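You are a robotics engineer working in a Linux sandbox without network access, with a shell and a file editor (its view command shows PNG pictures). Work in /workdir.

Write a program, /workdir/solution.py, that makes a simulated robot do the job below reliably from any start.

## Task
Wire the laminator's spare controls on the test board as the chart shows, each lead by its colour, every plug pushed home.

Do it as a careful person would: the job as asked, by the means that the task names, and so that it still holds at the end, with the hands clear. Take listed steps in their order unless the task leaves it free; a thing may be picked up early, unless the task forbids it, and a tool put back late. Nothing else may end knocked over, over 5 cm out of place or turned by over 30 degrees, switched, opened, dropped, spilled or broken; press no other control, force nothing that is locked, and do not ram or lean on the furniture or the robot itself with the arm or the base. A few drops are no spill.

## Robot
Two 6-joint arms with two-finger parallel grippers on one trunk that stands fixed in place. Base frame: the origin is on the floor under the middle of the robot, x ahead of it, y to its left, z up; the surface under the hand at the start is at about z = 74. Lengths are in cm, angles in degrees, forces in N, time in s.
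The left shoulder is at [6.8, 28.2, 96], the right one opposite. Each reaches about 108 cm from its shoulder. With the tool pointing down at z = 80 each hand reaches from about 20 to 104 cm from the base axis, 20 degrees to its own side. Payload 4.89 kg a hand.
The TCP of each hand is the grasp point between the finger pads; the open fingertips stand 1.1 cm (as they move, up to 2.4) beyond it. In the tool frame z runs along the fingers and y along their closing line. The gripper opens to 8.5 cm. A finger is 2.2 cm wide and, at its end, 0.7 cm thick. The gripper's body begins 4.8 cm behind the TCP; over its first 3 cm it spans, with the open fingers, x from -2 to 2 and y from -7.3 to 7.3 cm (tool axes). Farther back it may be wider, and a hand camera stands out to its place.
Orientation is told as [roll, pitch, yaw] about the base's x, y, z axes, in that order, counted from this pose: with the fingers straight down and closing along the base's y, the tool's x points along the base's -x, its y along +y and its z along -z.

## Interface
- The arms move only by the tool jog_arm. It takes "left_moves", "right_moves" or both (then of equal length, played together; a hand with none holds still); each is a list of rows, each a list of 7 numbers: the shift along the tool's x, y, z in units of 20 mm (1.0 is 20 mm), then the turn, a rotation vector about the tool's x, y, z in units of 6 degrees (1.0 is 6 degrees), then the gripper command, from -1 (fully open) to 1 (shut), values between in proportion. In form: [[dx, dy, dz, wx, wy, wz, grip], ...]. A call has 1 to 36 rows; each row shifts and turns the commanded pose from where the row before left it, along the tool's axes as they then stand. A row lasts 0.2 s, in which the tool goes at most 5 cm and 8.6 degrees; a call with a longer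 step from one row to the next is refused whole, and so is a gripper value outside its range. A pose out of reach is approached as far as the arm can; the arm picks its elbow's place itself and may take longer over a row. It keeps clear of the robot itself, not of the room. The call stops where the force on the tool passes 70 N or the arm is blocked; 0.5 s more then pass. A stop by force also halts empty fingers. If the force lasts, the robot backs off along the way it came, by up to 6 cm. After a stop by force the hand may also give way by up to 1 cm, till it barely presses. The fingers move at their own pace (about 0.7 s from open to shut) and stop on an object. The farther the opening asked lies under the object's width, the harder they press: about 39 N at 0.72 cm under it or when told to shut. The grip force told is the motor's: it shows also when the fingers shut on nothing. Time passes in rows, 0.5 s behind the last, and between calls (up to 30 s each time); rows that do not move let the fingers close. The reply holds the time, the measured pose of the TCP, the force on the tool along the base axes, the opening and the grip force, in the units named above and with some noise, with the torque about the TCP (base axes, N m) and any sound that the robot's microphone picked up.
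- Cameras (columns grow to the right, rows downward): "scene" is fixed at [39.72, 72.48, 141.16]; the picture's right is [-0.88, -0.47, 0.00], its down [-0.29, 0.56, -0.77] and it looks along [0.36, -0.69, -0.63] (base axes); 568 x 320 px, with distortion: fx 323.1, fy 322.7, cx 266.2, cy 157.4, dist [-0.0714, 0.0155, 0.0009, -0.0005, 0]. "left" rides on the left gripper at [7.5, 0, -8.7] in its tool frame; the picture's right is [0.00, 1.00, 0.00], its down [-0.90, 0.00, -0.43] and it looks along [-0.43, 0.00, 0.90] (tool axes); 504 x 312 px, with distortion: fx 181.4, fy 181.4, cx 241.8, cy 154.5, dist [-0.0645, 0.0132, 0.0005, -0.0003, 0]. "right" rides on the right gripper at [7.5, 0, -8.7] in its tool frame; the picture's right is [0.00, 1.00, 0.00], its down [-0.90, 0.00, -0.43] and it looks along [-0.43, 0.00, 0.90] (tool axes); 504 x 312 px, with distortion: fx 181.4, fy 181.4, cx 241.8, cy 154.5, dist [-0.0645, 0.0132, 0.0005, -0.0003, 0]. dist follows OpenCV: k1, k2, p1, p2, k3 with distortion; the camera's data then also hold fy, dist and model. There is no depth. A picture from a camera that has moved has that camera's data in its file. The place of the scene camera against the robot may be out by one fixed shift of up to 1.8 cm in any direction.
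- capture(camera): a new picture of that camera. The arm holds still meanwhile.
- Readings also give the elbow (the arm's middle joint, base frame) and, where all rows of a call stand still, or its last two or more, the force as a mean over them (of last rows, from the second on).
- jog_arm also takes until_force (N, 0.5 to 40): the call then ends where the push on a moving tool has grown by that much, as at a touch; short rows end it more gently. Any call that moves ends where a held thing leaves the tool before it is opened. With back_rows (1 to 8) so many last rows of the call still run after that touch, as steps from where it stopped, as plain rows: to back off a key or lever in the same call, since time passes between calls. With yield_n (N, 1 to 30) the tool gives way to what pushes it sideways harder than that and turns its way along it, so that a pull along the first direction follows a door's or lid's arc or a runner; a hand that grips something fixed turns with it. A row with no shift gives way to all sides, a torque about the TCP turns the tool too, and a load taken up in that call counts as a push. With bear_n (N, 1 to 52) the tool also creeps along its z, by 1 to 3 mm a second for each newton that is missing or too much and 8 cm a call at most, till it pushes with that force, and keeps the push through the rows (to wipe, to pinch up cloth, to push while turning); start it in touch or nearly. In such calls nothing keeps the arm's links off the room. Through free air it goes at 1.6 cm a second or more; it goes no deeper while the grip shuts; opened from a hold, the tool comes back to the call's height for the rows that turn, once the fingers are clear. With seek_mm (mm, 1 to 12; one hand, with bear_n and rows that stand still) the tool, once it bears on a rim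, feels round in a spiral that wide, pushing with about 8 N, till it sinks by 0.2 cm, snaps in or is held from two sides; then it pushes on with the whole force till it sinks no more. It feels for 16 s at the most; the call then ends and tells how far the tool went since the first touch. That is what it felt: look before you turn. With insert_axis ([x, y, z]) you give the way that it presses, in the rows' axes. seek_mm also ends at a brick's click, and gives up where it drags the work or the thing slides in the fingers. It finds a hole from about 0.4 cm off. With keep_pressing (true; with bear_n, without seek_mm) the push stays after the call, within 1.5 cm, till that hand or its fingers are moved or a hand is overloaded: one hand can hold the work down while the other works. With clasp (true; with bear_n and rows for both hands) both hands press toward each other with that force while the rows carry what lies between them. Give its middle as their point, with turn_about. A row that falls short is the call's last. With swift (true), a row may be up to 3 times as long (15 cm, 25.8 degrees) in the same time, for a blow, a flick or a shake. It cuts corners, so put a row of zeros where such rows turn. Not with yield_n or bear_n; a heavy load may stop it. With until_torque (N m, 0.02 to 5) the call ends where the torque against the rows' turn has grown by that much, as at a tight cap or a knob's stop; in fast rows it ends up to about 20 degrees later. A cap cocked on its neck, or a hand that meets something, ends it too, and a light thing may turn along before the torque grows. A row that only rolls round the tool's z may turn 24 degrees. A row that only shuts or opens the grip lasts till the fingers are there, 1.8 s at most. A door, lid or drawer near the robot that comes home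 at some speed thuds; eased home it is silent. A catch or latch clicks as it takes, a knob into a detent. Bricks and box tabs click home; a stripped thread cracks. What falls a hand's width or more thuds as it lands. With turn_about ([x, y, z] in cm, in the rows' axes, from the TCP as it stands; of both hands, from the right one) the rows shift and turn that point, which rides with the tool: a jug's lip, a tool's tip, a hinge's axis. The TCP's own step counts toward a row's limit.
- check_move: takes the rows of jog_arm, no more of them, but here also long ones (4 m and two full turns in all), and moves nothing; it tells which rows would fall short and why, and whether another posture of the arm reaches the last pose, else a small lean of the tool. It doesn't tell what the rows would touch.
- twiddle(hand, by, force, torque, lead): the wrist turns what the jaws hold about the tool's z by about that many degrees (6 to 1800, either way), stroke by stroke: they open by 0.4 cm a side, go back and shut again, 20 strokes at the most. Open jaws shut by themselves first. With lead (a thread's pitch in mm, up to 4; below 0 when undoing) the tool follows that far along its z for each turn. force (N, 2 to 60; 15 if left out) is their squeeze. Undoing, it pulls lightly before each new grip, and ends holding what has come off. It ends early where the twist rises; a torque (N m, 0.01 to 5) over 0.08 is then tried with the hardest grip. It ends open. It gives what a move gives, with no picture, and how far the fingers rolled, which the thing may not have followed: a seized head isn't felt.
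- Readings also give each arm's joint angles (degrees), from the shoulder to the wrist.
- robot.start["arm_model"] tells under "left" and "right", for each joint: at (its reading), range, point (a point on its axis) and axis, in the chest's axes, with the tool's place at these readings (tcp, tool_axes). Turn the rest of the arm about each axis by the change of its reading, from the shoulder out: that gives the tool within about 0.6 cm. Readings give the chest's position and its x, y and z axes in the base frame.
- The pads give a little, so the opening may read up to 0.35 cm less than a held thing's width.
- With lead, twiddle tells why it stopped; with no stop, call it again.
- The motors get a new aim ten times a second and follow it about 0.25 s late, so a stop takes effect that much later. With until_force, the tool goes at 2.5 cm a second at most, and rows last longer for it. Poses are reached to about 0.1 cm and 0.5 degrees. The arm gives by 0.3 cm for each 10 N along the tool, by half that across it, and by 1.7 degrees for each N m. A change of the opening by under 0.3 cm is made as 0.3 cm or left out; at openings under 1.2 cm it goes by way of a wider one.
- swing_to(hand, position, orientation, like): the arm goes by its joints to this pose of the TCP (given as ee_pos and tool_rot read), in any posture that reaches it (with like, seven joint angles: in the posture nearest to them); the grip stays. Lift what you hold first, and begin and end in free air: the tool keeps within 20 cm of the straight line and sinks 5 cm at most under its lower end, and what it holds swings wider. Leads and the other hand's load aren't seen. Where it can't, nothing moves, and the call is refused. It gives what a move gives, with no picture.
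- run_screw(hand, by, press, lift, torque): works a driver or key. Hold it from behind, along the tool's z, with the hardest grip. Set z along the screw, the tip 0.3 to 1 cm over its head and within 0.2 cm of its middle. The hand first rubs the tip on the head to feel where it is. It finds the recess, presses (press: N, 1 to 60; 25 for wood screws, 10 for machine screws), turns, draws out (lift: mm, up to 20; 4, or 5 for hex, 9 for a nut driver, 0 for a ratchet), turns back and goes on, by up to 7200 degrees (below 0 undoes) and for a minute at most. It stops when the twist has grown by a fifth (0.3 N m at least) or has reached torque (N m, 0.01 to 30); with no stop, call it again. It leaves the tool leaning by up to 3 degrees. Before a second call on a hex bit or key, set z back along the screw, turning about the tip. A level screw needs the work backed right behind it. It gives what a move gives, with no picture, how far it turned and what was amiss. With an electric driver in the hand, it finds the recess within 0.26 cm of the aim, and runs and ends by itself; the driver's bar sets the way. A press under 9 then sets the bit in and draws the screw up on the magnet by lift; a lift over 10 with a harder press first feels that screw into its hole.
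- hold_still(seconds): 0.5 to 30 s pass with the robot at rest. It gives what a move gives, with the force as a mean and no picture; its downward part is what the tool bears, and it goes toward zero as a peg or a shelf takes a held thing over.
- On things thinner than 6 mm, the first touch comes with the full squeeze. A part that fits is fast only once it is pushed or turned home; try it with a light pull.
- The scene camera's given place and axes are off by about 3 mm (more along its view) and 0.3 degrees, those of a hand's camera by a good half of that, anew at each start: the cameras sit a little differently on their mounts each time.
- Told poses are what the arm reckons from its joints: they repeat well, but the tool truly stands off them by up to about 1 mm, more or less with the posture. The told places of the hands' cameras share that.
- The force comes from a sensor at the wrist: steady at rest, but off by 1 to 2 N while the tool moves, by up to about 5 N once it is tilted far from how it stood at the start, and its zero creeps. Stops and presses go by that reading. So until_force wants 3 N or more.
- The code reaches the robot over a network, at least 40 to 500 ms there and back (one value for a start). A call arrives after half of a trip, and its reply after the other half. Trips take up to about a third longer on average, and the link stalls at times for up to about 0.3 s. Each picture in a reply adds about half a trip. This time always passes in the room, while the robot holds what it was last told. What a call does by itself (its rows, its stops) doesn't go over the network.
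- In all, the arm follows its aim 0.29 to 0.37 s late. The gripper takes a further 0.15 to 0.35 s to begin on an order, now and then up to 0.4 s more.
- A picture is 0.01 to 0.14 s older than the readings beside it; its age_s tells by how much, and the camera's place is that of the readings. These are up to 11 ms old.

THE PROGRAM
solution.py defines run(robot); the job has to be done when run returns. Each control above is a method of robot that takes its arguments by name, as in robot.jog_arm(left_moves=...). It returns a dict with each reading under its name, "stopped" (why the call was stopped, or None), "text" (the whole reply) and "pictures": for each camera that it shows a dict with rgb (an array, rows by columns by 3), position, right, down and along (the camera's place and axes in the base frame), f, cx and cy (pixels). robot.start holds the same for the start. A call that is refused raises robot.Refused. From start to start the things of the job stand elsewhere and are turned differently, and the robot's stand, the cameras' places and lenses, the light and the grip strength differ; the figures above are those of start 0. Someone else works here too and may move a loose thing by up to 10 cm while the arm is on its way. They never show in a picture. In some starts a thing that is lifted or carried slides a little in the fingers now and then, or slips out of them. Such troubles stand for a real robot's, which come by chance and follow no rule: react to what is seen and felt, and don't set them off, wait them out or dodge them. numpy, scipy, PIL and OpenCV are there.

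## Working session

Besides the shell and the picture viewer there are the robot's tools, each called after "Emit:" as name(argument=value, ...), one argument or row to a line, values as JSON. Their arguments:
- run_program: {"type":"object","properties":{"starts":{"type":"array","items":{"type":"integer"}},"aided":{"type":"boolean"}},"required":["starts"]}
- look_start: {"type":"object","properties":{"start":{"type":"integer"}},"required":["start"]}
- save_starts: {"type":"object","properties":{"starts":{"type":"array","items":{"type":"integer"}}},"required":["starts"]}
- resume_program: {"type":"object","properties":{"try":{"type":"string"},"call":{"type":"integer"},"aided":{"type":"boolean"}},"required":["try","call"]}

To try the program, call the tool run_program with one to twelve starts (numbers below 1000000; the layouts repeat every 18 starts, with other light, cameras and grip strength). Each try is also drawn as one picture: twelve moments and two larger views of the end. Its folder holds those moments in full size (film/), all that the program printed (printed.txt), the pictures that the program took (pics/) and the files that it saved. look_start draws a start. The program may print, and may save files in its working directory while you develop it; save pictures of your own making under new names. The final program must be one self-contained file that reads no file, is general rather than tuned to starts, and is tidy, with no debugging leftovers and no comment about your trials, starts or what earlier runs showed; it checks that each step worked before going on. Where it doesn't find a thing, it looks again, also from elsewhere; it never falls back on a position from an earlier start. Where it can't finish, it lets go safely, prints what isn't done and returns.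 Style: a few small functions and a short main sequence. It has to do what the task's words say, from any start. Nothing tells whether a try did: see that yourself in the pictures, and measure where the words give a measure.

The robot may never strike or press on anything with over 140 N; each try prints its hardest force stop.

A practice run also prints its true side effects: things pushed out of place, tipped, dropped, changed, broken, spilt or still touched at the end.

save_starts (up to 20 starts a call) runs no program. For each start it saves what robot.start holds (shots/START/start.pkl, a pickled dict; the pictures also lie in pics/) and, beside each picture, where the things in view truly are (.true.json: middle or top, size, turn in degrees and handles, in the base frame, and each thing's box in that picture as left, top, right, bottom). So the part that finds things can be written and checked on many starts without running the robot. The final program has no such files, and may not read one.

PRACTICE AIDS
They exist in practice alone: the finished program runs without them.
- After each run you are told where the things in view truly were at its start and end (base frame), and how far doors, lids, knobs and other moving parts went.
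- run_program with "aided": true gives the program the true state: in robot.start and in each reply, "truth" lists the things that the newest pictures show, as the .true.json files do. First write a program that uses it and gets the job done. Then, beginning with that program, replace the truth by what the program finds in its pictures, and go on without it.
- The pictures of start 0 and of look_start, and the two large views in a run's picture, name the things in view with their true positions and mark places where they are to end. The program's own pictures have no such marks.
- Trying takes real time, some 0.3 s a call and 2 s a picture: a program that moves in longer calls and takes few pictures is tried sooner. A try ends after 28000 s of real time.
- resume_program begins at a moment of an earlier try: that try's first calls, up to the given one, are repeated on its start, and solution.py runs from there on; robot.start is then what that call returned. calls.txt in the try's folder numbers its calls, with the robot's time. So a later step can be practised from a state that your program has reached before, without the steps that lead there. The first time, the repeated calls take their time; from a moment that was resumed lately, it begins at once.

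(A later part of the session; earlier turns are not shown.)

Emit:
run_program(
  starts=[0,1,2,5,9,10,12,14,15],
  aided=true,
)

```text
start 0: the program ran to its end; ended at 52 s after 57 calls; force stops 0; side effects: purple lead a is still touched; picture: runs/005_start0/film.png
truly, at the start (base frame, cm): blue lead middle [69.6, 33.0, 74.3]; blue plug middle [80.1, 30.6, 74.7], turned -118.0 degrees; blue plug middle [77.5, 25.7, 74.7], turned -118.0 degrees; purple lead middle [64.0, 43.4, 74.3]; purple plug middle [74.6, 43.5, 74.7], turned -104.0 degrees; purple plug middle [73.2, 38.0, 74.7], turned -104.0 degrees; red lead middle [67.4, 5.9, 74.3]; red plug middle [77.6, 8.2, 74.7], turned -93.0 degrees; red plug middle [77.3, 2.6, 74.7], turned -93.0 degrees; orange lead middle [71.5, 13.1, 74.3]; orange plug middle [81.1, 17.3, 74.7], turned -82.0 degrees; orange plug middle [81.9, 11.7, 74.7], turned -82.0 degrees; white lead middle [64.6, -9.2, 74.4]; white plug middle [74.7, -11.4, 74.7], turned -116.0 degrees; white plug middle [72.5, -16.5, 74.7], turned -120.0 degrees; yellow lead middle [65.6, -4.0, 74.4]
truly, at the end (base frame, cm): blue lead middle [69.6, 33.0, 74.3]; blue plug middle [80.1, 30.6, 74.7], turned -116.0 degrees; blue plug middle [77.5, 25.7, 74.7], turned -118.0 degrees; purple lead middle [70.0, 29.2, 75.2]; purple plug middle [82.4, 30.5, 77.9], turned -90.0 degrees; purple plug middle [75.6, 20.2, 74.7], turned -120.0 degrees; red lead middle [67.4, 5.9, 74.3]; red plug middle [77.6, 8.2, 74.7], turned -93.0 degrees; red plug middle [77.3, 2.6, 74.7], turned -93.0 degrees; orange lead middle [71.5, 13.1, 74.3]; orange plug middle [81.1, 17.3, 74.7], turned -82.0 degrees; orange plug middle [81.9, 11.7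, 74.7], turned -82.0 degrees; yellow lead middle [65.6, -4.0, 74.4]; yellow plug middle [76.0, -1.3, 74.7], turned -89.0 degrees; yellow plug middle [75.9, -6.8, 74.7], turned -92.0 degrees; green plug middle [71.3, -37.3, 74.7], turned -96.0 degrees
 -0.6, -0.8] T [0.13, -0.02, 0.03] w 1.41 38.9 | None | [] 65.2
     [('blue plug', [80.1, 30.6, 74.7], -116.0, 90), ('blue plug', [77.5, 25.7, 74.7], -118.0, 90), ('purple plug', [78.7, 30.0, 111.1], -90.0, 90), ('purple plug', [69.4, 25.5, 80.0], 109.0, 10)]
top2 t 37.7 [ 77.97  29.97 113.06] [0.0, -11.9, -0.1] F [-0.4, -0.2, -0.8] T [0.07, -0.08, 0.01] w 1.41 39.0 | None | [] 70.9
     [('blue plug', [80.1, 30.6, 74.7], -116.0, 90), ('blue plug', [77.5, 25.7, 74.7], -118.0, 90), ('purple plug', [78.8, 30.0, 111.0], -90.0, 90), ('purple plug', [73.3, 32.7, 79.1], 100.0, 8)]
top3 t 39.8 [ 77.97  29.97 113.06] [0.0, -11.9, -0.1] F [-0.2, -0.1, -0.5] T [0.05, -0.03, -0.01] w 1.41 39.0 | None | [] 77.0
     [('blue plug', [80.1, 30.6, 74.7], -116.0, 90), ('blue plug', [77.5, 25.7, 74.7], -118.0, 90), ('purple plug', [78.8, 30.0, 111.0], -90.0, 90), ('purple plug', [72.7, 29.9, 79.0], 103.0, 6)]
over t 42.1 [ 81.93  19.92 113.04] [0.0, -11.9, -0.1] F [-0.2, 0.2, 0.5] T [0.02, 0.0, 0.02] w 1.41 38.6 | None | [] 84.0
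     [('blue plug', [80.1, 30.6, 74.7], -116.0, 90), ('blue plug', [77.5, 25.7, 74.7], -118.0, 90), ('purple plug', [82.7, 19.9, 111.0], -90.0, 90), ('purple plug', [77.4, 20.9, 78.9], 102.0, 7)]
touch t 44.1 [ 79.97  19.94 107.06] [0.0, -12.0, -0.1] F [-0.2, -0.4, 0.5] T [0.08, 0.0, 0.03] w 1.41 38.4 | None | [] 91.6
     [('blue plug', [80.1, 30.6, 74.7], -116.0, 90), ('blue plug', [77.5, 25.7, 74.7], -118.0, 90), ('purple plug', [80.8, 20.0, 105.0], -90.0, 90), ('purple plug', [75.9, 20.3, 76.3], 117.0, 26)]
lay t 46.8 [69.96 22.92 95.05] [0.0, -12.0, -0.1] F [0.1, -0.3, -0.1] T [0.1, 0.03, 0.04] w 1.41 38.8 | None | [] 100.9
     [('blue plug', [80.1, 30.6, 74.7], -116.0, 90), ('blue plug', [77.5, 25.7, 74.7], -118.0, 90), ('purple plug', [70.7, 22.9, 93.0], -90.0, 90), ('purple plug', [74.5, 20.4, 74.9], -174.0, 79)]
lay2 t 49.2 [71.94 29.92 85.98] [0.0, -11.9, -0.1] F [-0.2, -1.1, 0.0] T [0.2, -0.03, 0.06] w 1.41 38.8 | None | [] 109.4
     [('blue plug', [80.1, 30.6, 74.7], -116.0, 90), ('blue plug', [77.5, 25.7, 74.7], -118.0, 90), ('purple plug', [72.7, 29.9, 84.0], -90.0, 90), ('purple plug', [74.5, 21.1, 74.7], -99.0, 90)]
near t 51.7 [81.51 30.39 79.97] [0.0, -11.9, -0.1] F [-0.4, -1.1, 0.3] T [0.19, -0.03, 0.04] w 1.41 38.9 | None | [] 116.4
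     [('blue plug', [80.1, 30.6, 74.7], -116.0, 90), ('blue plug', [77.5, 25.7, 74.7], -118.0, 90), ('purple plug', [82.3, 30.4, 78.0], -90.0, 90), ('purple plug', [75.6, 20.2, 74.7], -120.0, 90)]

start 1: the program ran to its end; ended at 59 s after 57 calls; force stops 0; side effects: purple lead a is still touched; picture: runs/005_start1/film.png
truly, at the start (base frame, cm): blue lead middle [70.4, 29.6, 74.3]; blue plug middle [81.0, 33.0, 74.7], turned -97.0 degrees; blue plug middle [80.3, 27.4, 74.7], turned -97.0 degrees; purple lead middle [61.9, 33.4, 74.3]; purple plug middle [70.8, 39.4, 74.7], turned -71.0 degrees; purple plug middle [72.6, 34.1, 74.7], turned -71.0 degrees; red lead middle [68.6, 7.0, 74.3]; red plug middle [78.6, 10.3, 74.7], turned -87.0 degrees; red plug middle [78.9, 4.7, 74.7], turned -87.0 degrees; orange lead middle [71.7, 15.8, 74.3]; orange plug middle [81.4, 19.5, 74.7], turned -84.0 degrees; orange plug middle [82.0, 14.0, 74.7], turned -84.0 degrees; white lead middle [72.5, -9.8, 74.3]; white plug middle [82.5, -13.5, 74.7], turned -124.0 degrees; white plug middle [79.1, -17.9, 74.7], turned -126.0 degrees; yellow lead middle [70.4, -0.3, 74.6]
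truly, at the end (base frame, cm): blue lead middle [70.4, 29.6, 74.3]; blue plug middle [81.0, 33.0, 74.7], turned -97.0 degrees; blue plug middle [80.3, 27.5, 74.7], turned -97.0 degrees; purple lead middle [68.7, 29.5, 75.1]; purple plug middle [82.3, 30.4, 78.0], turned -90.0 degrees; purple plug middle [71.8, 20.0, 74.7], turned -123.0 degrees; red lead middle [68.6, 7.0, 74.3]; red plug middle [78.6, 10.3, 74.7], turned -87.0 degrees; red plug middle [78.9, 4.7, 74.7], turned -87.0 degrees; orange lead middle [71.7, 15.8, 74.3]; orange plug middle [81.4, 19.5, 74.7], turned -84.0 degrees; orange plug middle [82.0, 14.0, 74.7], turned -84.0 degrees; white lead middle [72.5, -9.8, 74.3]; white plug middle [79.1, -17.9, 74.7], turned -126.0 degrees; yellow lead middle [70.4, -0.3, 74.6]; yellow plug middle [80.1, 1.3, 74.8], turned 108.0 degrees
13.06] [-0.3, -12.1, 0.2] F [0.1, 0.5, -0.7] T [-0.05, 0.0, -0.02] w 1.4 30.7 | None | [] 68.0
     [('blue plug', [81.0, 33.0, 74.7], -97.0, 90), ('blue plug', [80.3, 27.4, 74.7], -97.0, 90), ('purple plug', [78.6, 30.0, 111.0], -90.0, 90), ('purple plug', [70.2, 26.8, 79.5], 105.0, 7)]
top2 t 42.1 [ 77.93  29.98 113.03] [-0.3, -12.1, 0.2] F [0.3, 0.6, -0.5] T [-0.07, 0.03, -0.02] w 1.4 30.7 | None | [] 74.9
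     [('blue plug', [81.0, 33.0, 74.7], -97.0, 90), ('blue plug', [80.3, 27.4, 74.7], -97.0, 90), ('purple plug', [78.6, 30.0, 111.0], -90.0, 90), ('purple plug', [68.6, 27.8, 79.5], 100.0, 6)]
top3 t 44.4 [ 77.93  29.98 113.03] [-0.3, -12.1, 0.2] F [0.0, 0.4, -0.7] T [-0.04, -0.01, -0.02] w 1.4 30.6 | None | [] 84.1
     [('blue plug', [81.0, 33.0, 74.7], -97.0, 90), ('blue plug', [80.3, 27.4, 74.7], -97.0, 90), ('purple plug', [78.6, 30.0, 111.0], -90.0, 90), ('purple plug', [70.0, 26.8, 79.4], 102.0, 7)]
over t 47.2 [ 82.01  19.87 113.02] [0.2, -12.1, 0.1] F [0.0, 0.2, -0.3] T [-0.02, 0.0, 0.0] w 1.4 30.8 | None | [] 92.7
     [('blue plug', [81.0, 33.0, 74.7], -97.0, 90), ('blue plug', [80.3, 27.4, 74.7], -97.0, 90), ('purple plug', [82.6, 20.0, 111.0], -90.0, 90), ('purple plug', [77.3, 20.5, 78.8], 99.0, 7)]
touch t 49.5 [ 79.96  19.91 107.09] [0.2, -12.1, 0.1] F [0.2, 0.3, 0.2] T [-0.04, 0.06, 0.0] w 1.4 31.3 | None | [] 100.2
     [('blue plug', [81.0, 33.0, 74.7], -97.0, 90), ('blue plug', [80.3, 27.4, 74.7], -97.0, 90), ('purple plug', [80.6, 19.9, 105.1], -90.0, 90), ('purple plug', [72.5, 20.1, 76.4], 105.0, 17)]
lay t 52.6 [70.05 22.92 94.98] [0.2, -12.1, 0.1] F [0.3, 0.0, -0.5] T [0.02, 0.04, 0.0] w 1.4 31.2 | None | [] 112.9
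     [('blue plug', [81.0, 33.0, 74.7], -97.0, 90), ('blue plug', [80.3, 27.4, 74.7], -97.0, 90), ('purple plug', [70.7, 22.9, 93.0], -90.0, 90), ('purple plug', [71.1, 19.8, 74.9], -168.0, 75)]
lay2 t 55.3 [71.95 29.91 85.94] [0.1, -12.1, 0.1] F [0.0, -0.1, -0.1] T [0.01, -0.01, 0.0] w 1.4 31.2 | None | [] 121.1
     [('blue plug', [81.0, 33.0, 74.7], -97.0, 90), ('blue plug', [80.3, 27.4, 74.7], -97.0, 90), ('purple plug', [72.6, 30.0, 83.9], -90.0, 90), ('purple plug', [71.2, 20.4, 74.7], -110.0, 90)]
near t 58.1 [81.65 30.4  79.96] [0.2, -12.0, 0.1] F [-0.3, 0.4, 0.1] T [-0.06, -0.02, -0.01] w 1.4 30.7 | None | [] 130.5
     [('blue plug', [81.0, 33.0, 74.7], -97.0, 90), ('blue plug', [80.3, 27.5, 74.7], -97.0, 90), ('purple plug', [82.3, 30.4, 78.0], -90.0, 90), ('purple plug', [71.8, 20.0, 74.7], -123.0, 90)]

start 2: the program ran to its end; ended at 57 s after 57 calls; force stops 0; side effects: purple lead a is still touched; picture: runs/005_start2/film.png
truly, at the start (base frame, cm): blue lead middle [65.2, 34.8, 74.5]; blue plug middle [75.3, 31.1, 74.7], turned -121.0 degrees; blue plug middle [72.3, 26.7, 74.7], turned -126.0 degrees; purple lead middle [71.9, 39.0, 74.3]; purple plug middle [82.3, 41.7, 74.7], turned -91.0 degrees; purple plug middle [82.2, 36.1, 74.7], turned -92.0 degrees; red lead middle [66.5, 7.7, 74.3]; red plug middle [76.7, 10.1, 74.7], turned -93.0 degrees; red plug middle [76.5, 4.5, 74.7], turned -93.0 degrees; orange lead middle [67.0, 16.8, 74.3]; orange plug middle [76.4, 21.4, 74.7], turned -79.0 degrees; orange plug middle [77.5, 15.9, 74.7], turned -79.0 degrees; white lead middle [62.9, -9.0, 74.3]; white plug middle [72.6, -4.0, 74.7], turned -77.0 degrees; white plug middle [73.3, -10.9, 74.7], turned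 -84.0 degrees; yellow lead middle [70.5, -3.6, 74.3]
truly, at the end (base frame, cm): blue lead middle [65.3, 34.8, 74.3]; blue plug middle [75.4, 31.2, 74.7], turned -122.0 degrees; blue plug middle [72.3, 26.8, 74.7], turned -126.0 degrees; purple lead middle [69.4, 29.1, 75.3]; purple plug middle [82.3, 30.4, 78.1], turned -90.0 degrees; purple plug middle [72.8, 18.2, 74.7], turned -134.0 degrees; red lead middle [66.5, 7.7, 74.3]; red plug middle [76.7, 10.1, 74.7], turned -93.0 degrees; red plug middle [76.5, 4.5, 74.7], turned -93.0 degrees; orange lead middle [67.0, 16.8, 74.3]; orange plug middle [76.4, 21.3, 74.7], turned -80.0 degrees; orange plug middle [77.5, 15.9, 74.7], turned -79.0 degrees; white lead middle [62.9, -9.0, 74.3]; white plug middle [72.6, -4.0, 74.7], turned -77.0 degrees; yellow lead middle [70.5, -3.6, 74.3]; yellow plug middle [81.6, -1.8, 74.7], turned -95.0 degrees
11.9, 0.0] F [0.9, 0.9, 0.0] T [-0.17, 0.13, -0.02] w 1.4 32.9 | None | [] 67.2
     [('blue plug', [75.4, 31.2, 74.7], -122.0, 90), ('blue plug', [72.3, 26.7, 74.7], -126.0, 90), ('purple plug', [78.7, 30.0, 111.1], -90.0, 90), ('purple plug', [69.7, 26.5, 79.6], 105.0, 7)]
top2 t 40.2 [ 77.91  30.06 113.08] [0.0, -11.9, 0.0] F [1.2, 1.1, -0.6] T [-0.18, 0.14, -0.02] w 1.4 33.1 | None | [] 72.9
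     [('blue plug', [75.4, 31.2, 74.7], -122.0, 90), ('blue plug', [72.3, 26.7, 74.7], -126.0, 90), ('purple plug', [78.7, 30.0, 111.1], -90.0, 90), ('purple plug', [70.9, 30.4, 79.1], 100.0, 2)]
top3 t 42.5 [ 77.91  30.06 113.08] [0.0, -11.9, 0.0] F [0.4, 0.9, -0.6] T [-0.16, 0.03, -0.01] w 1.4 32.4 | None | [] 81.0
     [('blue plug', [75.4, 31.2, 74.7], -122.0, 90), ('blue plug', [72.3, 26.7, 74.7], -126.0, 90), ('purple plug', [78.7, 30.0, 111.1], -90.0, 90), ('purple plug', [70.0, 29.1, 79.2], 101.0, 3)]
over t 45.2 [ 81.94  20.05 113.07] [0.0, -11.9, 0.0] F [0.8, 0.8, -0.8] T [-0.16, 0.09, -0.01] w 1.4 32.9 | None | [] 90.9
     [('blue plug', [75.4, 31.2, 74.7], -122.0, 90), ('blue plug', [72.3, 26.7, 74.7], -126.0, 90), ('purple plug', [82.7, 20.0, 111.1], -90.0, 90), ('purple plug', [77.0, 18.3, 79.1], 103.0, 7)]
touch t 47.5 [ 79.94  20.05 107.12] [0.0, -12.0, 0.0] F [0.7, 0.8, -0.3] T [-0.15, 0.09, 0.02] w 1.4 32.6 | None | [] 100.2
     [('blue plug', [75.4, 31.2, 74.7], -122.0, 90), ('blue plug', [72.3, 26.7, 74.7], -126.0, 90), ('purple plug', [80.7, 20.0, 105.1], -90.0, 90), ('purple plug', [74.8, 20.2, 76.3], 116.0, 24)]
lay t 50.6 [70.   22.98 95.05] [0.0, -12.0, 0.0] F [0.6, 0.8, 0.6] T [-0.13, 0.11, 0.01] w 1.4 32.8 | None | [] 113.8
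     [('blue plug', [75.4, 31.2, 74.7], -122.0, 90), ('blue plug', [72.3, 26.7, 74.7], -126.0, 90), ('purple plug', [70.7, 23.0, 93.1], -90.0, 90), ('purple plug', [73.1, 19.9, 74.9], -174.0, 75)]
lay2 t 53.4 [71.97 29.99 86.03] [0.0, -11.9, 0.0] F [1.1, 0.6, 0.2] T [-0.12, 0.15, 0.01] w 1.4 33.2 | None | [] 122.6
     [('blue plug', [75.4, 31.2, 74.7], -122.0, 90), ('blue plug', [72.3, 26.7, 74.7], -126.0, 90), ('purple plug', [72.7, 30.0, 84.0], -90.0, 90), ('purple plug', [73.1, 19.3, 74.7], -109.0, 90)]
near t 56.1 [81.57 30.44 80.07] [0.0, -11.9, 0.0] F [1.0, 0.9, 0.5] T [-0.16, 0.15, 0.0] w 1.4 33.2 | None | [] 131.6
     [('blue plug', [75.4, 31.2, 74.7], -122.0, 90), ('blue plug', [72.3, 26.8, 74.7], -126.0, 90), ('purple plug', [82.3, 30.4, 78.1], -90.0, 90), ('purple plug', [72.8, 18.2, 74.7], -134.0, 89)]

start 5: the program ran to its end; ended at 49 s after 57 calls; force stops 0; side effects: purple lead a is still touched; picture: runs/005_start5/film.png
truly, at the start (base frame, cm): blue lead middle [67.9, 28.0, 74.3]; blue plug middle [77.8, 32.0, 74.7], turned -81.0 degrees; blue plug middle [78.6, 27.3, 74.7], turned -82.0 degrees; purple lead middle [70.0, 41.5, 74.3]; purple plug middle [79.9, 45.6, 74.7], turned -82.0 degrees; purple plug middle [80.6, 40.1, 74.7], turned -82.0 degrees; red lead middle [69.9, 5.7, 74.3]; red plug middle [79.8, 9.2, 74.7], turned -86.0 degrees; red plug middle [80.2, 3.6, 74.7], turned -86.0 degrees; orange lead middle [72.1, 21.1, 74.3]; orange plug middle [82.6, 19.8, 74.7], turned -112.0 degrees; orange plug middle [80.3, 14.6, 74.7], turned -112.0 degrees; white lead middle [71.4, -17.0, 74.3]; white plug middle [81.1, -12.1, 74.7], turned -75.0 degrees; white plug middle [81.7, -17.7, 74.7], turned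 -80.0 degrees; yellow lead middle [64.2, -2.3, 74.3]
truly, at the end (base frame, cm): blue lead middle [67.9, 28.0, 74.3]; blue plug middle [77.8, 32.0, 74.7], turned -80.0 degrees; blue plug middle [78.6, 27.3, 74.7], turned -82.0 degrees; purple lead middle [69.5, 29.3, 75.3]; purple plug middle [82.3, 30.5, 78.0], turned -90.0 degrees; purple plug middle [73.9, 19.4, 74.7], turned -125.0 degrees; red lead middle [69.9, 5.7, 74.3]; red plug middle [79.8, 9.2, 74.7], turned -86.0 degrees; red plug middle [80.2, 3.6, 74.7], turned -86.0 degrees; orange lead middle [72.1, 21.1, 74.3]; orange plug middle [82.6, 19.8, 74.7], turned -112.0 degrees; orange plug middle [80.3, 14.6, 74.7], turned -112.0 degrees; white lead middle [71.4, -17.0, 74.3]; white plug middle [81.1, -12.1, 74.7], turned -75.0 degrees; yellow lead middle [64.2, -2.3, 74.3]; yellow plug middle [74.9, -2.1, 74.7], turned -104.0 degrees
04] [0.0, -12.2, 0.0] F [-0.2, 0.2, -0.4] T [-0.02, -0.04, -0.01] w 1.4 35.6 | None | [] 58.3
     [('blue plug', [77.8, 32.0, 74.7], -80.0, 90), ('blue plug', [78.6, 27.3, 74.7], -82.0, 90), ('purple plug', [78.6, 30.1, 111.1], -90.0, 90), ('purple plug', [72.1, 27.7, 79.3], 104.0, 7)]
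top2 t 36.4 [ 77.93  30.08 113.05] [0.0, -12.2, 0.0] F [0.3, 0.1, -0.7] T [-0.02, 0.03, -0.02] w 1.4 35.8 | None | [] 63.1
     [('blue plug', [77.8, 32.0, 74.7], -80.0, 90), ('blue plug', [78.6, 27.3, 74.7], -82.0, 90), ('purple plug', [78.6, 30.1, 111.1], -90.0, 90), ('purple plug', [70.7, 28.7, 79.2], 101.0, 4)]
top3 t 38.2 [ 77.93  30.08 113.05] [0.0, -12.2, 0.0] F [0.5, 0.2, -0.8] T [-0.03, 0.04, -0.03] w 1.4 35.6 | None | [] 68.8
     [('blue plug', [77.8, 32.0, 74.7], -80.0, 90), ('blue plug', [78.6, 27.3, 74.7], -82.0, 90), ('purple plug', [78.6, 30.1, 111.1], -90.0, 90), ('purple plug', [71.6, 29.5, 79.1], 100.0, 4)]
over t 40.3 [ 81.95  20.06 113.05] [0.0, -12.2, 0.0] F [-0.5, -0.6, -0.6] T [0.09, -0.08, 0.02] w 1.4 35.9 | None | [] 74.7
     [('blue plug', [77.8, 32.0, 74.7], -80.0, 90), ('blue plug', [78.6, 27.3, 74.7], -82.0, 90), ('purple plug', [82.6, 20.1, 111.0], -90.0, 90), ('purple plug', [75.8, 19.0, 79.1], 101.0, 5)]
touch t 42.0 [ 79.97  20.04 107.11] [0.0, -12.2, 0.0] F [0.0, -0.6, -0.3] T [0.07, -0.01, 0.01] w 1.4 35.4 | None | [] 82.2
     [('blue plug', [77.8, 32.0, 74.7], -80.0, 90), ('blue plug', [78.6, 27.3, 74.7], -82.0, 90), ('purple plug', [80.7, 20.1, 105.1], -90.0, 90), ('purple plug', [74.2, 19.9, 76.4], 110.0, 22)]
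lay t 44.5 [70.03 23.05 95.08] [0.0, -12.2, 0.0] F [0.5, -0.1, -0.3] T [0.01, 0.06, 0.01] w 1.4 35.9 | None | [] 90.5
     [('blue plug', [77.8, 32.0, 74.7], -80.0, 90), ('blue plug', [78.6, 27.3, 74.7], -82.0, 90), ('purple plug', [70.7, 23.1, 93.1], -90.0, 90), ('purple plug', [72.8, 19.8, 74.9], -169.0, 77)]
lay2 t 46.6 [71.97 30.01 85.99] [-0.1, -12.2, 0.0] F [0.3, -0.7, 0.1] T [0.1, 0.04, 0.01] w 1.4 35.1 | None | [] 98.4
     [('blue plug', [77.8, 32.0, 74.7], -80.0, 90), ('blue plug', [78.6, 27.3, 74.7], -82.0, 90), ('purple plug', [72.7, 30.0, 84.0], -90.0, 90), ('purple plug', [72.8, 20.4, 74.7], -103.0, 88)]
near t 48.7 [81.57 30.42 80.  ] [0.0, -12.1, 0.0] F [-0.7, -0.2, 0.2] T [0.02, -0.08, 0.0] w 1.4 35.5 | None | [] 108.2
     [('blue plug', [77.8, 32.0, 74.7], -80.0, 90), ('blue plug', [78.6, 27.3, 74.7], -82.0, 90), ('purple plug', [82.3, 30.5, 78.0], -90.0, 90), ('purple plug', [73.9, 19.4, 74.7], -125.0, 89)]

start 9: the program ran to its end; ended at 72 s after 57 calls; force stops 0; side effects: purple lead a is still touched; picture: runs/005_start9/film.png
truly, at the start (base frame, cm): blue lead middle [67.7, 33.0, 74.4]; blue plug middle [78.3, 31.3, 74.7], turned -112.0 degrees; blue plug middle [76.4, 26.7, 74.7], turned -111.0 degrees; purple lead middle [67.3, 39.6, 74.4]; purple plug middle [77.0, 44.1, 74.7], turned -81.0 degrees; purple plug middle [77.9, 38.5, 74.7], turned -81.0 degrees; red lead middle [69.1, 10.8, 74.4]; red plug middle [79.5, 8.7, 74.7], turned -117.0 degrees; red plug middle [76.7, 3.8, 74.7], turned -116.0 degrees; orange lead middle [67.8, 10.9, 74.5]; orange plug middle [74.2, 18.8, 74.7], turned -55.0 degrees; orange plug middle [76.8, 15.9, 74.7], turned -51.0 degrees; white lead middle [69.3, -10.6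, 74.3]; white plug middle [79.5, -13.1, 74.7], turned -119.0 degrees; white plug middle [76.8, -18.0, 74.7], turned -120.0 degrees; yellow lead middle [63.7, -0.4, 74.3]
truly, at the end (base frame, cm): blue lead middle [71.2, 36.5, 74.3]; blue plug middle [80.3, 31.3, 74.7], turned -136.0 degrees; blue plug middle [76.7, 27.0, 74.7], turned -136.0 degrees; purple lead middle [69.7, 29.6, 75.1]; purple plug middle [82.3, 30.5, 78.1], turned -90.0 degrees; purple plug middle [74.9, 21.1, 74.7], turned -114.0 degrees; red lead middle [69.1, 10.8, 74.4]; red plug middle [79.5, 8.7, 74.7], turned -117.0 degrees; red plug middle [76.7, 3.7, 74.7], turned -116.0 degrees; orange lead middle [67.8, 10.8, 74.5]; orange plug middle [74.2, 18.7, 74.8], turned -56.0 degrees; orange plug middle [76.8, 15.9, 74.7], turned -51.0 degrees; white lead middle [69.3, -10.6, 74.3]; white plug middle [79.5, -13.1, 74.7], turned -119.0 degrees; white plug middle [76.8, -18.0, 74.7], turned -120.0 degrees; yellow lead middle [63.7, -0.4, 74.3]
2.0, 0.1] F [0.1, -0.1, -0.7] T [0.0, 0.0, 0.01] w 1.37 33.2 | None | [] 78.7
     [('blue plug', [80.3, 31.3, 74.7], -136.0, 90), ('blue plug', [76.7, 27.0, 74.7], -136.0, 90), ('purple plug', [78.7, 30.1, 111.0], -90.0, 90), ('purple plug', [74.5, 30.7, 79.0], 96.0, 10)]
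top2 t 49.3 [ 77.95  29.97 113.05] [0.0, -12.1, 0.1] F [0.3, 0.1, -0.5] T [-0.03, 0.04, 0.0] w 1.37 32.5 | None | [] 88.1
     [('blue plug', [80.3, 31.3, 74.7], -136.0, 90), ('blue plug', [76.7, 27.0, 74.7], -136.0, 90), ('purple plug', [78.7, 30.1, 111.0], -90.0, 90), ('purple plug', [69.1, 30.1, 79.2], 92.0, 2)]
top3 t 52.5 [ 77.95  29.97 113.05] [0.0, -12.1, 0.1] F [0.1, 0.0, -0.6] T [-0.01, 0.01, 0.0] w 1.37 33.0 | None | [] 97.0
     [('blue plug', [80.3, 31.3, 74.7], -136.0, 90), ('blue plug', [76.7, 27.0, 74.7], -136.0, 90), ('purple plug', [78.7, 30.1, 111.0], -90.0, 90), ('purple plug', [71.2, 31.5, 78.9], 92.0, 3)]
over t 56.0 [ 81.94  19.99 112.97] [0.0, -12.1, 0.1] F [0.2, 0.1, -0.4] T [-0.02, 0.03, 0.02] w 1.37 32.1 | None | [] 110.4
     [('blue plug', [80.3, 31.3, 74.7], -136.0, 90), ('blue plug', [76.7, 27.0, 74.7], -136.0, 90), ('purple plug', [82.7, 20.1, 110.9], -90.0, 90), ('purple plug', [73.7, 19.7, 79.0], 93.0, 2)]
touch t 59.1 [ 79.98  19.95 107.09] [0.0, -12.1, 0.1] F [0.6, 0.0, -0.1] T [0.02, 0.06, 0.04] w 1.37 32.6 | None | [] 120.7
     [('blue plug', [80.3, 31.3, 74.7], -136.0, 90), ('blue plug', [76.7, 27.0, 74.7], -136.0, 90), ('purple plug', [80.7, 20.0, 105.0], -90.0, 90), ('purple plug', [75.6, 20.0, 76.3], 114.0, 25)]
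lay t 63.1 [69.96 22.95 95.02] [0.0, -12.1, 0.1] F [0.1, -0.1, -0.2] T [0.02, 0.0, 0.03] w 1.37 33.0 | None | [] 132.9
     [('blue plug', [80.3, 31.3, 74.7], -136.0, 90), ('blue plug', [76.7, 27.0, 74.7], -136.0, 90), ('purple plug', [70.8, 23.0, 93.0], -90.0, 90), ('purple plug', [74.2, 20.8, 74.9], -149.0, 79)]
lay2 t 66.6 [71.96 29.89 86.01] [0.0, -12.1, 0.1] F [0.7, -0.4, 0.3] T [0.05, 0.12, 0.05] w 1.37 32.8 | None | [] 140.7
     [('blue plug', [80.3, 31.3, 74.7], -136.0, 90), ('blue plug', [76.7, 27.0, 74.7], -136.0, 90), ('purple plug', [72.8, 29.9, 84.0], -90.0, 90), ('purple plug', [74.1, 21.5, 74.7], -96.0, 90)]
near t 70.2 [81.53 30.38 80.1 ] [0.0, -12.0, 0.1] F [-0.1, 0.1, -0.5] T [-0.01, -0.02, 0.02] w 1.37 32.9 | None | [] 151.2
     [('blue plug', [80.3, 31.3, 74.7], -136.0, 90), ('blue plug', [76.7, 27.0, 74.7], -136.0, 90), ('purple plug', [82.3, 30.5, 78.1], -90.0, 90), ('purple plug', [74.9, 21.1, 74.7], -114.0, 90)]

start 10: the program ran to its end; ended at 73 s after 57 calls; force stops 0; side effects: purple lead a is still touched; picture: runs/005_start10/film.png
truly, at the start (base frame, cm): blue lead middle [70.0, 31.5, 74.3]; blue plug middle [80.6, 33.0, 74.7], turned -97.0 degrees; blue plug middle [79.9, 27.5, 74.7], turned -97.0 degrees; purple lead middle [61.4, 38.0, 74.2]; purple plug middle [71.0, 42.8, 74.7], turned -78.0 degrees; purple plug middle [72.1, 37.4, 74.7], turned -78.0 degrees; red lead middle [66.5, 4.8, 74.6]; red plug middle [74.6, 9.9, 74.8], turned 132.0 degrees; red plug middle [76.6, 5.8, 74.7], turned 90.0 degrees; orange lead middle [68.3, 15.5, 74.3]; orange plug middle [77.8, 19.9, 74.7], turned -81.0 degrees; orange plug middle [78.7, 14.3, 74.7], turned -81.0 degrees; white lead middle [59.8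, -17.8, 74.1]; white plug middle [68.2, -11.5, 74.7], turned -69.0 degrees; white plug middle [70.3, -16.7, 74.7], turned -69.0 degrees; yellow lead middle [69.9, -3.6, 74.3]
truly, at the end (base frame, cm): blue lead middle [70.0, 31.5, 74.3]; blue plug middle [80.6, 33.0, 74.7], turned -97.0 degrees; blue plug middle [79.9, 27.5, 74.7], turned -97.0 degrees; purple lead middle [69.6, 28.0, 75.2]; purple plug middle [82.3, 30.5, 78.0], turned -90.0 degrees; purple plug middle [74.0, 17.1, 74.7], turned -130.0 degrees; red lead middle [66.5, 4.8, 74.6]; red plug middle [74.6, 9.9, 74.8], turned 132.0 degrees; red plug middle [76.6, 5.8, 74.7], turned 90.0 degrees; orange lead middle [68.3, 15.5, 74.3]; orange plug middle [77.8, 19.9, 74.7], turned -82.0 degrees; orange plug middle [78.7, 14.3, 74.7], turned -81.0 degrees; white lead middle [59.8, -17.8, 74.1]; white plug middle [68.2, -11.5, 74.7], turned -69.0 degrees; white plug middle [70.3, -16.7, 74.7], turned -69.0 degrees; yellow lead middle [69.9, -3.6, 74.3]
0.2] F [-0.6, 0.2, -0.2] T [-0.01, -0.09, 0.0] w 1.41 35.0 | None | [] 85.0
     [('blue plug', [80.6, 33.0, 74.7], -97.0, 90), ('blue plug', [79.9, 27.5, 74.7], -97.0, 90), ('purple plug', [78.7, 30.1, 111.0], -90.0, 90), ('purple plug', [74.0, 29.3, 79.1], 99.0, 9)]
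top2 t 50.5 [ 77.96  30.05 113.07] [-0.1, -12.1, 0.3] F [-0.5, 0.2, -0.2] T [-0.02, -0.08, 0.0] w 1.41 34.5 | None | [] 94.3
     [('blue plug', [80.6, 33.0, 74.7], -97.0, 90), ('blue plug', [79.9, 27.5, 74.7], -97.0, 90), ('purple plug', [78.7, 30.1, 111.0], -90.0, 90), ('purple plug', [70.6, 31.9, 79.0], 93.0, 3)]
top3 t 53.6 [ 77.96  30.05 113.07] [-0.1, -12.1, 0.3] F [-0.6, 0.3, -0.2] T [-0.02, -0.09, 0.0] w 1.41 34.5 | None | [] 104.4
     [('blue plug', [80.6, 33.0, 74.7], -97.0, 90), ('blue plug', [79.9, 27.5, 74.7], -97.0, 90), ('purple plug', [78.7, 30.1, 111.0], -90.0, 90), ('purple plug', [73.6, 30.9, 78.8], 96.0, 7)]
over t 57.0 [ 81.91  20.02 113.04] [-0.1, -12.1, 0.3] F [-0.9, 0.0, -0.5] T [-0.02, -0.12, 0.01] w 1.41 34.7 | None | [] 114.4
     [('blue plug', [80.6, 33.0, 74.7], -97.0, 90), ('blue plug', [79.9, 27.5, 74.7], -97.0, 90), ('purple plug', [82.7, 20.1, 111.0], -90.0, 90), ('purple plug', [75.4, 20.9, 78.8], 95.0, 2)]
touch t 60.0 [ 79.91  20.04 107.08] [-0.1, -12.2, 0.3] F [-0.4, -0.1, -0.1] T [0.02, -0.06, 0.02] w 1.41 34.7 | None | [] 127.4
     [('blue plug', [80.6, 33.0, 74.7], -97.0, 90), ('blue plug', [79.9, 27.5, 74.7], -97.0, 90), ('purple plug', [80.7, 20.1, 105.0], -90.0, 90), ('purple plug', [76.2, 18.7, 76.2], 108.0, 29)]
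lay t 64.9 [70.02 22.89 95.06] [-0.1, -12.1, 0.3] F [-0.5, 0.0, 0.2] T [0.01, -0.08, 0.02] w 1.41 35.0 | None | [] 142.0
     [('blue plug', [80.6, 33.0, 74.7], -97.0, 90), ('blue plug', [79.9, 27.5, 74.7], -97.0, 90), ('purple plug', [70.8, 23.0, 93.0], -90.0, 90), ('purple plug', [74.5, 18.5, 74.9], 180.0, 77)]
lay2 t 68.3 [71.95 29.93 85.98] [-0.1, -12.1, 0.2] F [-0.8, -0.4, 0.2] T [0.08, -0.14, 0.03] w 1.41 34.9 | None | [] 152.2
     [('blue plug', [80.6, 33.0, 74.7], -97.0, 90), ('blue plug', [79.9, 27.5, 74.7], -97.0, 90), ('purple plug', [72.7, 30.0, 83.9], -90.0, 90), ('purple plug', [74.2, 17.8, 74.7], -117.0, 89)]
near t 71.8 [81.54 30.42 80.02] [-0.1, -12.1, 0.3] F [-0.8, -0.3, 0.1] T [0.05, -0.11, 0.03] w 1.41 35.0 | None | [] 162.6
     [('blue plug', [80.6, 33.0, 74.7], -97.0, 90), ('blue plug', [79.9, 27.5, 74.7], -97.0, 90), ('purple plug', [82.3, 30.5, 78.0], -90.0, 90), ('purple plug', [74.0, 17.1, 74.7], -130.0, 90)]

start 12: the program ran to its end; ended at 56 s after 57 calls; force stops 0; side effects: purple lead a is still touched; picture: runs/005_start12/film.png
truly, at the start (base frame, cm): blue lead middle [72.4, 35.3, 74.3]; blue plug middle [82.4, 31.3, 74.7], turned -127.0 degrees; blue plug middle [79.0, 26.8, 74.7], turned -127.0 degrees; purple lead middle [63.4, 38.9, 74.3]; purple plug middle [74.0, 40.4, 74.7], turned -98.0 degrees; purple plug middle [73.3, 35.0, 74.7], turned -96.0 degrees; red lead middle [70.1, 8.2, 74.6]; red plug middle [80.5, 9.7, 74.7], turned -94.0 degrees; red plug middle [79.9, 4.2, 74.7], turned -100.0 degrees; orange lead middle [69.9, 11.5, 74.3]; orange plug middle [77.3, 18.7, 74.7], turned -61.0 degrees; orange plug middle [80.2, 14.0, 74.7], turned -62.0 degrees; white lead middle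 [64.9, -18.9, 74.3]; white plug middle [73.6, -12.9, 74.7], turned -71.0 degrees; white plug middle [75.4, -18.1, 74.7], turned -71.0 degrees; yellow lead middle [69.9, 1.6, 74.5]
truly, at the end (base frame, cm): blue lead middle [72.4, 35.6, 74.3]; blue plug middle [82.1, 31.5, 74.7], turned -132.0 degrees; blue plug middle [79.0, 26.8, 74.7], turned -127.0 degrees; purple lead middle [69.5, 29.7, 75.1]; purple plug middle [82.3, 30.5, 78.0], turned -90.0 degrees; purple plug middle [73.3, 19.6, 74.7], turned -128.0 degrees; red lead middle [70.1, 8.2, 74.6]; red plug middle [80.5, 9.7, 74.7], turned -94.0 degrees; red plug middle [79.9, 4.2, 74.7], turned -100.0 degrees; orange lead middle [69.9, 11.5, 74.3]; orange plug middle [77.3, 18.7, 74.7], turned -61.0 degrees; orange plug middle [80.2, 14.0, 74.7], turned -62.0 degrees; white lead middle [64.9, -18.9, 74.3]; white plug middle [73.6, -12.9, 74.7], turned -71.0 degrees; white plug middle [75.4, -18.1, 74.7], turned -71.0 degrees; yellow lead middle [69.9, 1.6, 74.5]
F [-0.4, 0.4, -0.9] T [-0.08, -0.09, -0.01] w 1.4 34.2 | None | [] 72.7
     [('blue plug', [82.1, 31.5, 74.7], -132.0, 90), ('blue plug', [79.0, 26.8, 74.7], -127.0, 90), ('purple plug', [78.7, 30.0, 110.8], -90.0, 90), ('purple plug', [71.1, 28.4, 79.0], 105.0, 4)]
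top2 t 40.1 [ 77.97  30.01 113.06] [0.0, -12.0, 0.1] F [-0.3, 0.3, -0.5] T [-0.05, -0.06, 0.0] w 1.4 33.8 | None | [] 79.5
     [('blue plug', [82.1, 31.5, 74.7], -132.0, 90), ('blue plug', [79.0, 26.8, 74.7], -127.0, 90), ('purple plug', [78.7, 30.0, 110.8], -90.0, 90), ('purple plug', [68.9, 27.9, 79.3], 103.0, 5)]
top3 t 42.4 [ 77.97  30.   113.06] [0.0, -12.0, 0.1] F [-0.5, 0.2, -0.6] T [-0.05, -0.1, -0.01] w 1.4 34.3 | None | [] 88.2
     [('blue plug', [82.1, 31.5, 74.7], -132.0, 90), ('blue plug', [79.0, 26.8, 74.7], -127.0, 90), ('purple plug', [78.7, 30.0, 110.8], -90.0, 90), ('purple plug', [69.7, 27.4, 79.2], 103.0, 6)]
over t 45.0 [ 81.94  19.94 113.04] [0.0, -12.0, 0.1] F [-0.4, 0.5, -0.4] T [-0.07, -0.06, -0.03] w 1.4 34.3 | None | [] 96.9
     [('blue plug', [82.1, 31.5, 74.7], -132.0, 90), ('blue plug', [79.0, 26.8, 74.7], -127.0, 90), ('purple plug', [82.6, 19.9, 110.8], -90.0, 90), ('purple plug', [77.0, 20.1, 78.7], 102.0, 6)]
touch t 47.3 [ 79.93  19.95 107.08] [0.0, -12.0, 0.1] F [-0.1, 0.6, 0.0] T [-0.09, -0.01, 0.0] w 1.4 34.3 | None | [] 105.6
     [('blue plug', [82.1, 31.5, 74.7], -132.0, 90), ('blue plug', [79.0, 26.8, 74.7], -127.0, 90), ('purple plug', [80.6, 19.9, 104.8], -90.0, 90), ('purple plug', [73.6, 20.1, 76.4], 110.0, 21)]
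lay t 50.4 [70.01 22.94 95.02] [0.0, -12.0, 0.1] F [0.1, 0.4, -0.7] T [-0.06, -0.02, 0.01] w 1.4 34.1 | None | [] 117.2
     [('blue plug', [82.1, 31.5, 74.7], -132.0, 90), ('blue plug', [79.0, 26.8, 74.7], -127.0, 90), ('purple plug', [70.7, 23.0, 92.8], -90.0, 90), ('purple plug', [72.2, 19.9, 74.9], -165.0, 77)]
lay2 t 53.1 [71.96 29.97 85.97] [-0.1, -12.0, 0.1] F [-0.1, 0.6, 0.8] T [-0.1, 0.01, -0.01] w 1.4 33.1 | None | [] 126.3
     [('blue plug', [82.1, 31.5, 74.7], -132.0, 90), ('blue plug', [79.0, 26.8, 74.7], -127.0, 90), ('purple plug', [72.6, 30.0, 83.8], -90.0, 90), ('purple plug', [72.3, 20.5, 74.7], -105.0, 90)]
near t 55.8 [81.62 30.45 80.25] [0.0, -12.0, 0.1] F [-1.0, 0.5, 0.1] T [-0.1, -0.12, 0.0] w 1.4 34.1 | None | [] 135.9
     [('blue plug', [82.1, 31.5, 74.7], -132.0, 90), ('blue plug', [79.0, 26.8, 74.7], -127.0, 90), ('purple plug', [82.3, 30.5, 78.0], -90.0, 90), ('purple plug', [73.3, 19.6, 74.7], -128.0, 90)]

start 14: the program ran to its end; ended at 53 s after 57 calls; force stops 0; side effects: purple lead a is still touched; picture: runs/005_start14/film.png
truly, at the start (base frame, cm): blue lead middle [61.5, 24.8, 74.2]; blue plug middle [70.5, 30.6, 74.7], turned -72.0 degrees; blue plug middle [72.2, 25.3, 74.7], turned -72.0 degrees; purple lead middle [69.3, 36.9, 74.3]; purple plug middle [78.1, 42.9, 74.7], turned -71.0 degrees; purple plug middle [80.0, 37.6, 74.7], turned -71.0 degrees; red lead middle [71.9, 6.8, 74.3]; red plug middle [82.1, 9.7, 74.7], turned -90.0 degrees; red plug middle [81.8, 4.1, 74.7], turned -89.0 degrees; orange lead middle [64.0, 7.6, 74.4]; orange plug middle [73.9, 11.1, 74.7], turned -84.0 degrees; orange plug middle [74.2, 5.9, 74.7], turned -86.0 degrees; white lead middle [65.5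, -13.1, 74.3]; white plug middle [76.0, -14.1, 74.7], turned -111.0 degrees; white plug middle [74.0, -19.3, 74.7], turned -111.0 degrees; yellow lead middle [71.3, -4.1, 74.3]
truly, at the end (base frame, cm): blue lead middle [61.4, 24.8, 74.2]; blue plug middle [70.4, 30.6, 74.7], turned -73.0 degrees; blue plug middle [72.2, 25.3, 74.7], turned -72.0 degrees; purple lead middle [69.5, 28.9, 75.3]; purple plug middle [82.3, 30.5, 78.0], turned -90.0 degrees; purple plug middle [74.0, 18.9, 74.8], turned -124.0 degrees; red lead middle [71.9, 6.8, 74.3]; red plug middle [82.1, 9.7, 74.7], turned -90.0 degrees; red plug middle [81.8, 4.1, 74.7], turned -89.0 degrees; orange lead middle [64.0, 7.6, 74.4]; orange plug middle [73.9, 11.1, 74.7], turned -84.0 degrees; orange plug middle [74.2, 5.9, 74.7], turned -86.0 degrees; white lead middle [65.5, -13.1, 74.3]; yellow lead middle [71.3, -4.1, 74.3]; yellow plug middle [81.2, -0.2, 74.7], turned -83.0 degrees; yellow plug middle [81.9, -5.7, 74.7], turned -83.0 degrees
.1, 0.1] F [-0.5, 0.9, -0.2] T [-0.15, -0.08, -0.01] w 1.4 27.0 | None | [] 60.6
     [('blue plug', [70.4, 30.6, 74.7], -73.0, 90), ('blue plug', [72.2, 25.3, 74.7], -72.0, 90), ('purple plug', [78.8, 30.1, 111.0], -90.0, 90), ('purple plug', [70.1, 28.3, 79.5], 103.0, 5)]
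top2 t 39.3 [ 78.01  30.04 113.06] [-0.2, -12.1, 0.1] F [-0.4, 1.0, 0.0] T [-0.14, -0.05, -0.01] w 1.4 26.2 | None | [] 66.8
     [('blue plug', [70.4, 30.6, 74.7], -73.0, 90), ('blue plug', [72.2, 25.3, 74.7], -72.0, 90), ('purple plug', [78.8, 30.1, 111.0], -90.0, 90), ('purple plug', [72.1, 29.6, 79.1], 101.0, 5)]
top3 t 41.3 [ 78.01  30.04 113.06] [-0.2, -12.1, 0.1] F [-0.2, 0.8, 0.1] T [-0.11, -0.03, -0.01] w 1.4 26.8 | None | [] 73.0
     [('blue plug', [70.4, 30.6, 74.7], -73.0, 90), ('blue plug', [72.2, 25.3, 74.7], -72.0, 90), ('purple plug', [78.8, 30.1, 111.0], -90.0, 90), ('purple plug', [71.6, 29.3, 79.0], 100.0, 4)]
over t 43.6 [ 81.94  20.05 113.06] [-0.1, -12.1, 0.1] F [-0.1, 0.8, 0.4] T [-0.13, 0.01, -0.02] w 1.4 26.2 | None | [] 80.1
     [('blue plug', [70.4, 30.6, 74.7], -73.0, 90), ('blue plug', [72.2, 25.3, 74.7], -72.0, 90), ('purple plug', [82.7, 20.0, 111.0], -90.0, 90), ('purple plug', [75.7, 18.7, 79.0], 101.0, 5)]
touch t 45.5 [ 79.94  20.04 107.1 ] [-0.2, -12.2, 0.1] F [-0.5, 0.1, -0.2] T [-0.03, -0.07, 0.04] w 1.4 26.5 | None | [] 87.6
     [('blue plug', [70.4, 30.6, 74.7], -73.0, 90), ('blue plug', [72.2, 25.3, 74.7], -72.0, 90), ('purple plug', [80.7, 20.0, 105.1], -90.0, 90), ('purple plug', [74.4, 19.3, 76.4], 109.0, 23)]
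lay t 48.3 [70.01 22.99 95.03] [-0.2, -12.2, 0.1] F [-0.1, 0.7, 0.0] T [-0.1, 0.0, 0.02] w 1.4 26.7 | None | [] 98.1
     [('blue plug', [70.4, 30.6, 74.7], -73.0, 90), ('blue plug', [72.2, 25.3, 74.7], -72.0, 90), ('purple plug', [70.8, 23.0, 93.0], -90.0, 90), ('purple plug', [73.1, 19.2, 74.9], -167.0, 78)]
lay2 t 50.6 [71.98 30.01 85.99] [-0.2, -12.1, 0.1] F [-0.4, 0.3, 0.8] T [-0.04, -0.04, 0.03] w 1.4 26.8 | None | [] 106.0
     [('blue plug', [70.4, 30.6, 74.7], -73.0, 90), ('blue plug', [72.2, 25.3, 74.7], -72.0, 90), ('purple plug', [72.8, 30.0, 84.0], -90.0, 90), ('purple plug', [73.1, 19.8, 74.7], -105.0, 89)]
near t 52.9 [81.57 30.49 79.97] [-0.2, -12.1, 0.1] F [-0.2, -0.1, -0.7] T [-0.02, -0.04, 0.03] w 1.4 26.6 | None | [] 115.2
     [('blue plug', [70.4, 30.6, 74.7], -73.0, 90), ('blue plug', [72.2, 25.3, 74.7], -72.0, 90), ('purple plug', [82.4, 30.5, 78.0], -90.0, 90), ('purple plug', [74.0, 18.9, 74.8], -124.0, 87)]

start 15: the program ran to its end; ended at 57 s after 57 calls; force stops 0; side effects: purple lead a is still touched; picture: runs/005_start15/film.png
truly, at the start (base frame, cm): blue lead middle [61.4, 20.5, 74.2]; blue plug middle [71.5, 23.6, 74.7], turned -90.0 degrees; blue plug middle [72.0, 18.5, 74.7], turned -87.0 degrees; purple lead middle [59.8, 40.9, 74.2]; purple plug middle [70.4, 42.5, 74.7], turned -97.0 degrees; purple plug middle [69.8, 36.9, 74.7], turned -97.0 degrees; red lead middle [67.7, 3.5, 74.3]; red plug middle [76.4, 9.5, 74.7], turned -71.0 degrees; red plug middle [78.2, 4.2, 74.7], turned -71.0 degrees; orange lead middle [67.5, 19.5, 74.5]; orange plug middle [78.8, 21.4, 74.7], turned -92.0 degrees; orange plug middle [75.9, 14.2, 74.7], turned -100.0 degrees; white lead middle [62.9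, -12.7, 74.3]; white plug middle [73.4, -11.2, 74.7], turned -97.0 degrees; white plug middle [72.6, -16.8, 74.7], turned -97.0 degrees; yellow lead middle [72.3, -5.0, 74.3]
truly, at the end (base frame, cm): blue lead middle [61.4, 20.4, 74.2]; blue plug middle [71.5, 23.6, 74.7], turned -90.0 degrees; blue plug middle [72.0, 18.4, 74.7], turned -87.0 degrees; purple lead middle [69.0, 29.9, 75.2]; purple plug middle [82.3, 30.4, 78.0], turned -90.0 degrees; purple plug middle [72.2, 20.2, 74.8], turned -121.0 degrees; red lead middle [67.7, 3.5, 74.3]; red plug middle [76.4, 9.5, 74.7], turned -71.0 degrees; red plug middle [78.2, 4.2, 74.7], turned -71.0 degrees; orange lead middle [67.5, 19.5, 74.4]; orange plug middle [78.8, 21.4, 74.7], turned -92.0 degrees; orange plug middle [75.9, 14.2, 74.7], turned -100.0 degrees; white lead middle [62.9, -12.7, 74.3]; white plug middle [73.4, -11.2, 74.7], turned -97.0 degrees; white plug middle [72.6, -16.8, 74.7], turned -97.0 degrees; yellow lead middle [72.3, -5.0, 74.3]
] F [-0.4, 0.7, -0.3] T [-0.12, -0.06, -0.05] w 1.39 33.7 | None | [] 67.2
     [('blue plug', [71.5, 23.6, 74.7], -90.0, 90), ('blue plug', [72.0, 18.5, 74.7], -87.0, 90), ('purple plug', [78.7, 30.0, 111.0], -90.0, 90), ('purple plug', [72.2, 28.3, 79.1], 105.0, 6)]
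top2 t 40.4 [ 77.98  30.03 113.  ] [0.0, -12.1, 0.1] F [-0.7, 0.7, -0.3] T [-0.11, -0.11, -0.05] w 1.39 33.8 | None | [] 74.1
     [('blue plug', [71.5, 23.6, 74.7], -90.0, 90), ('blue plug', [72.0, 18.5, 74.7], -87.0, 90), ('purple plug', [78.7, 30.0, 111.0], -90.0, 90), ('purple plug', [67.9, 28.8, 79.6], 101.0, 5)]
top3 t 42.7 [ 77.98  30.03 113.  ] [0.0, -12.1, 0.1] F [-0.8, 0.6, -0.8] T [-0.09, -0.12, -0.04] w 1.39 33.7 | None | [] 81.9
     [('blue plug', [71.5, 23.6, 74.7], -90.0, 90), ('blue plug', [72.0, 18.5, 74.7], -87.0, 90), ('purple plug', [78.7, 30.0, 111.0], -90.0, 90), ('purple plug', [69.3, 28.6, 79.3], 102.0, 4)]
over t 45.5 [ 81.97  20.01 112.97] [0.1, -12.0, 0.1] F [-1.0, -0.1, -0.3] T [-0.01, -0.14, 0.0] w 1.39 33.6 | None | [] 89.8
     [('blue plug', [71.5, 23.6, 74.7], -90.0, 90), ('blue plug', [72.0, 18.5, 74.7], -87.0, 90), ('purple plug', [82.7, 20.0, 111.0], -90.0, 90), ('purple plug', [77.8, 19.0, 78.9], 104.0, 8)]
touch t 47.8 [ 79.94  20.04 107.04] [0.0, -12.1, 0.1] F [-0.4, 0.1, 0.1] T [-0.01, -0.03, 0.0] w 1.39 33.8 | None | [] 97.7
     [('blue plug', [71.5, 23.6, 74.7], -90.0, 90), ('blue plug', [72.0, 18.5, 74.7], -87.0, 90), ('purple plug', [80.7, 20.0, 105.1], -90.0, 90), ('purple plug', [73.0, 19.8, 76.4], 105.0, 19)]
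lay t 50.9 [70.02 22.99 95.04] [0.0, -12.1, 0.1] F [-0.4, -0.4, 0.5] T [0.05, -0.04, 0.02] w 1.39 33.9 | None | [] 111.0
     [('blue plug', [71.5, 23.6, 74.7], -90.0, 90), ('blue plug', [72.0, 18.5, 74.7], -87.0, 90), ('purple plug', [70.8, 22.9, 93.1], -90.0, 90), ('purple plug', [71.6, 20.1, 74.9], -155.0, 74)]
lay2 t 53.6 [72.01 29.97 85.99] [0.0, -12.0, 0.1] F [-0.9, 0.1, -0.2] T [-0.01, -0.12, -0.01] w 1.39 33.8 | None | [] 120.4
     [('blue plug', [71.5, 23.6, 74.7], -90.0, 90), ('blue plug', [72.0, 18.5, 74.7], -87.0, 90), ('purple plug', [72.7, 29.9, 84.0], -90.0, 90), ('purple plug', [71.5, 20.8, 74.8], -104.0, 87)]
near t 56.3 [81.55 30.44 79.95] [0.0, -12.0, 0.1] F [-0.2, 0.3, 0.0] T [-0.06, -0.01, -0.01] w 1.39 34.0 | None | [] 131.9
     [('blue plug', [71.5, 23.6, 74.7], -90.0, 90), ('blue plug', [72.0, 18.4, 74.7], -87.0, 90), ('purple plug', [82.3, 30.4, 78.0], -90.0, 90), ('purple plug', [72.2, 20.2, 74.8], -121.0, 85)]
```

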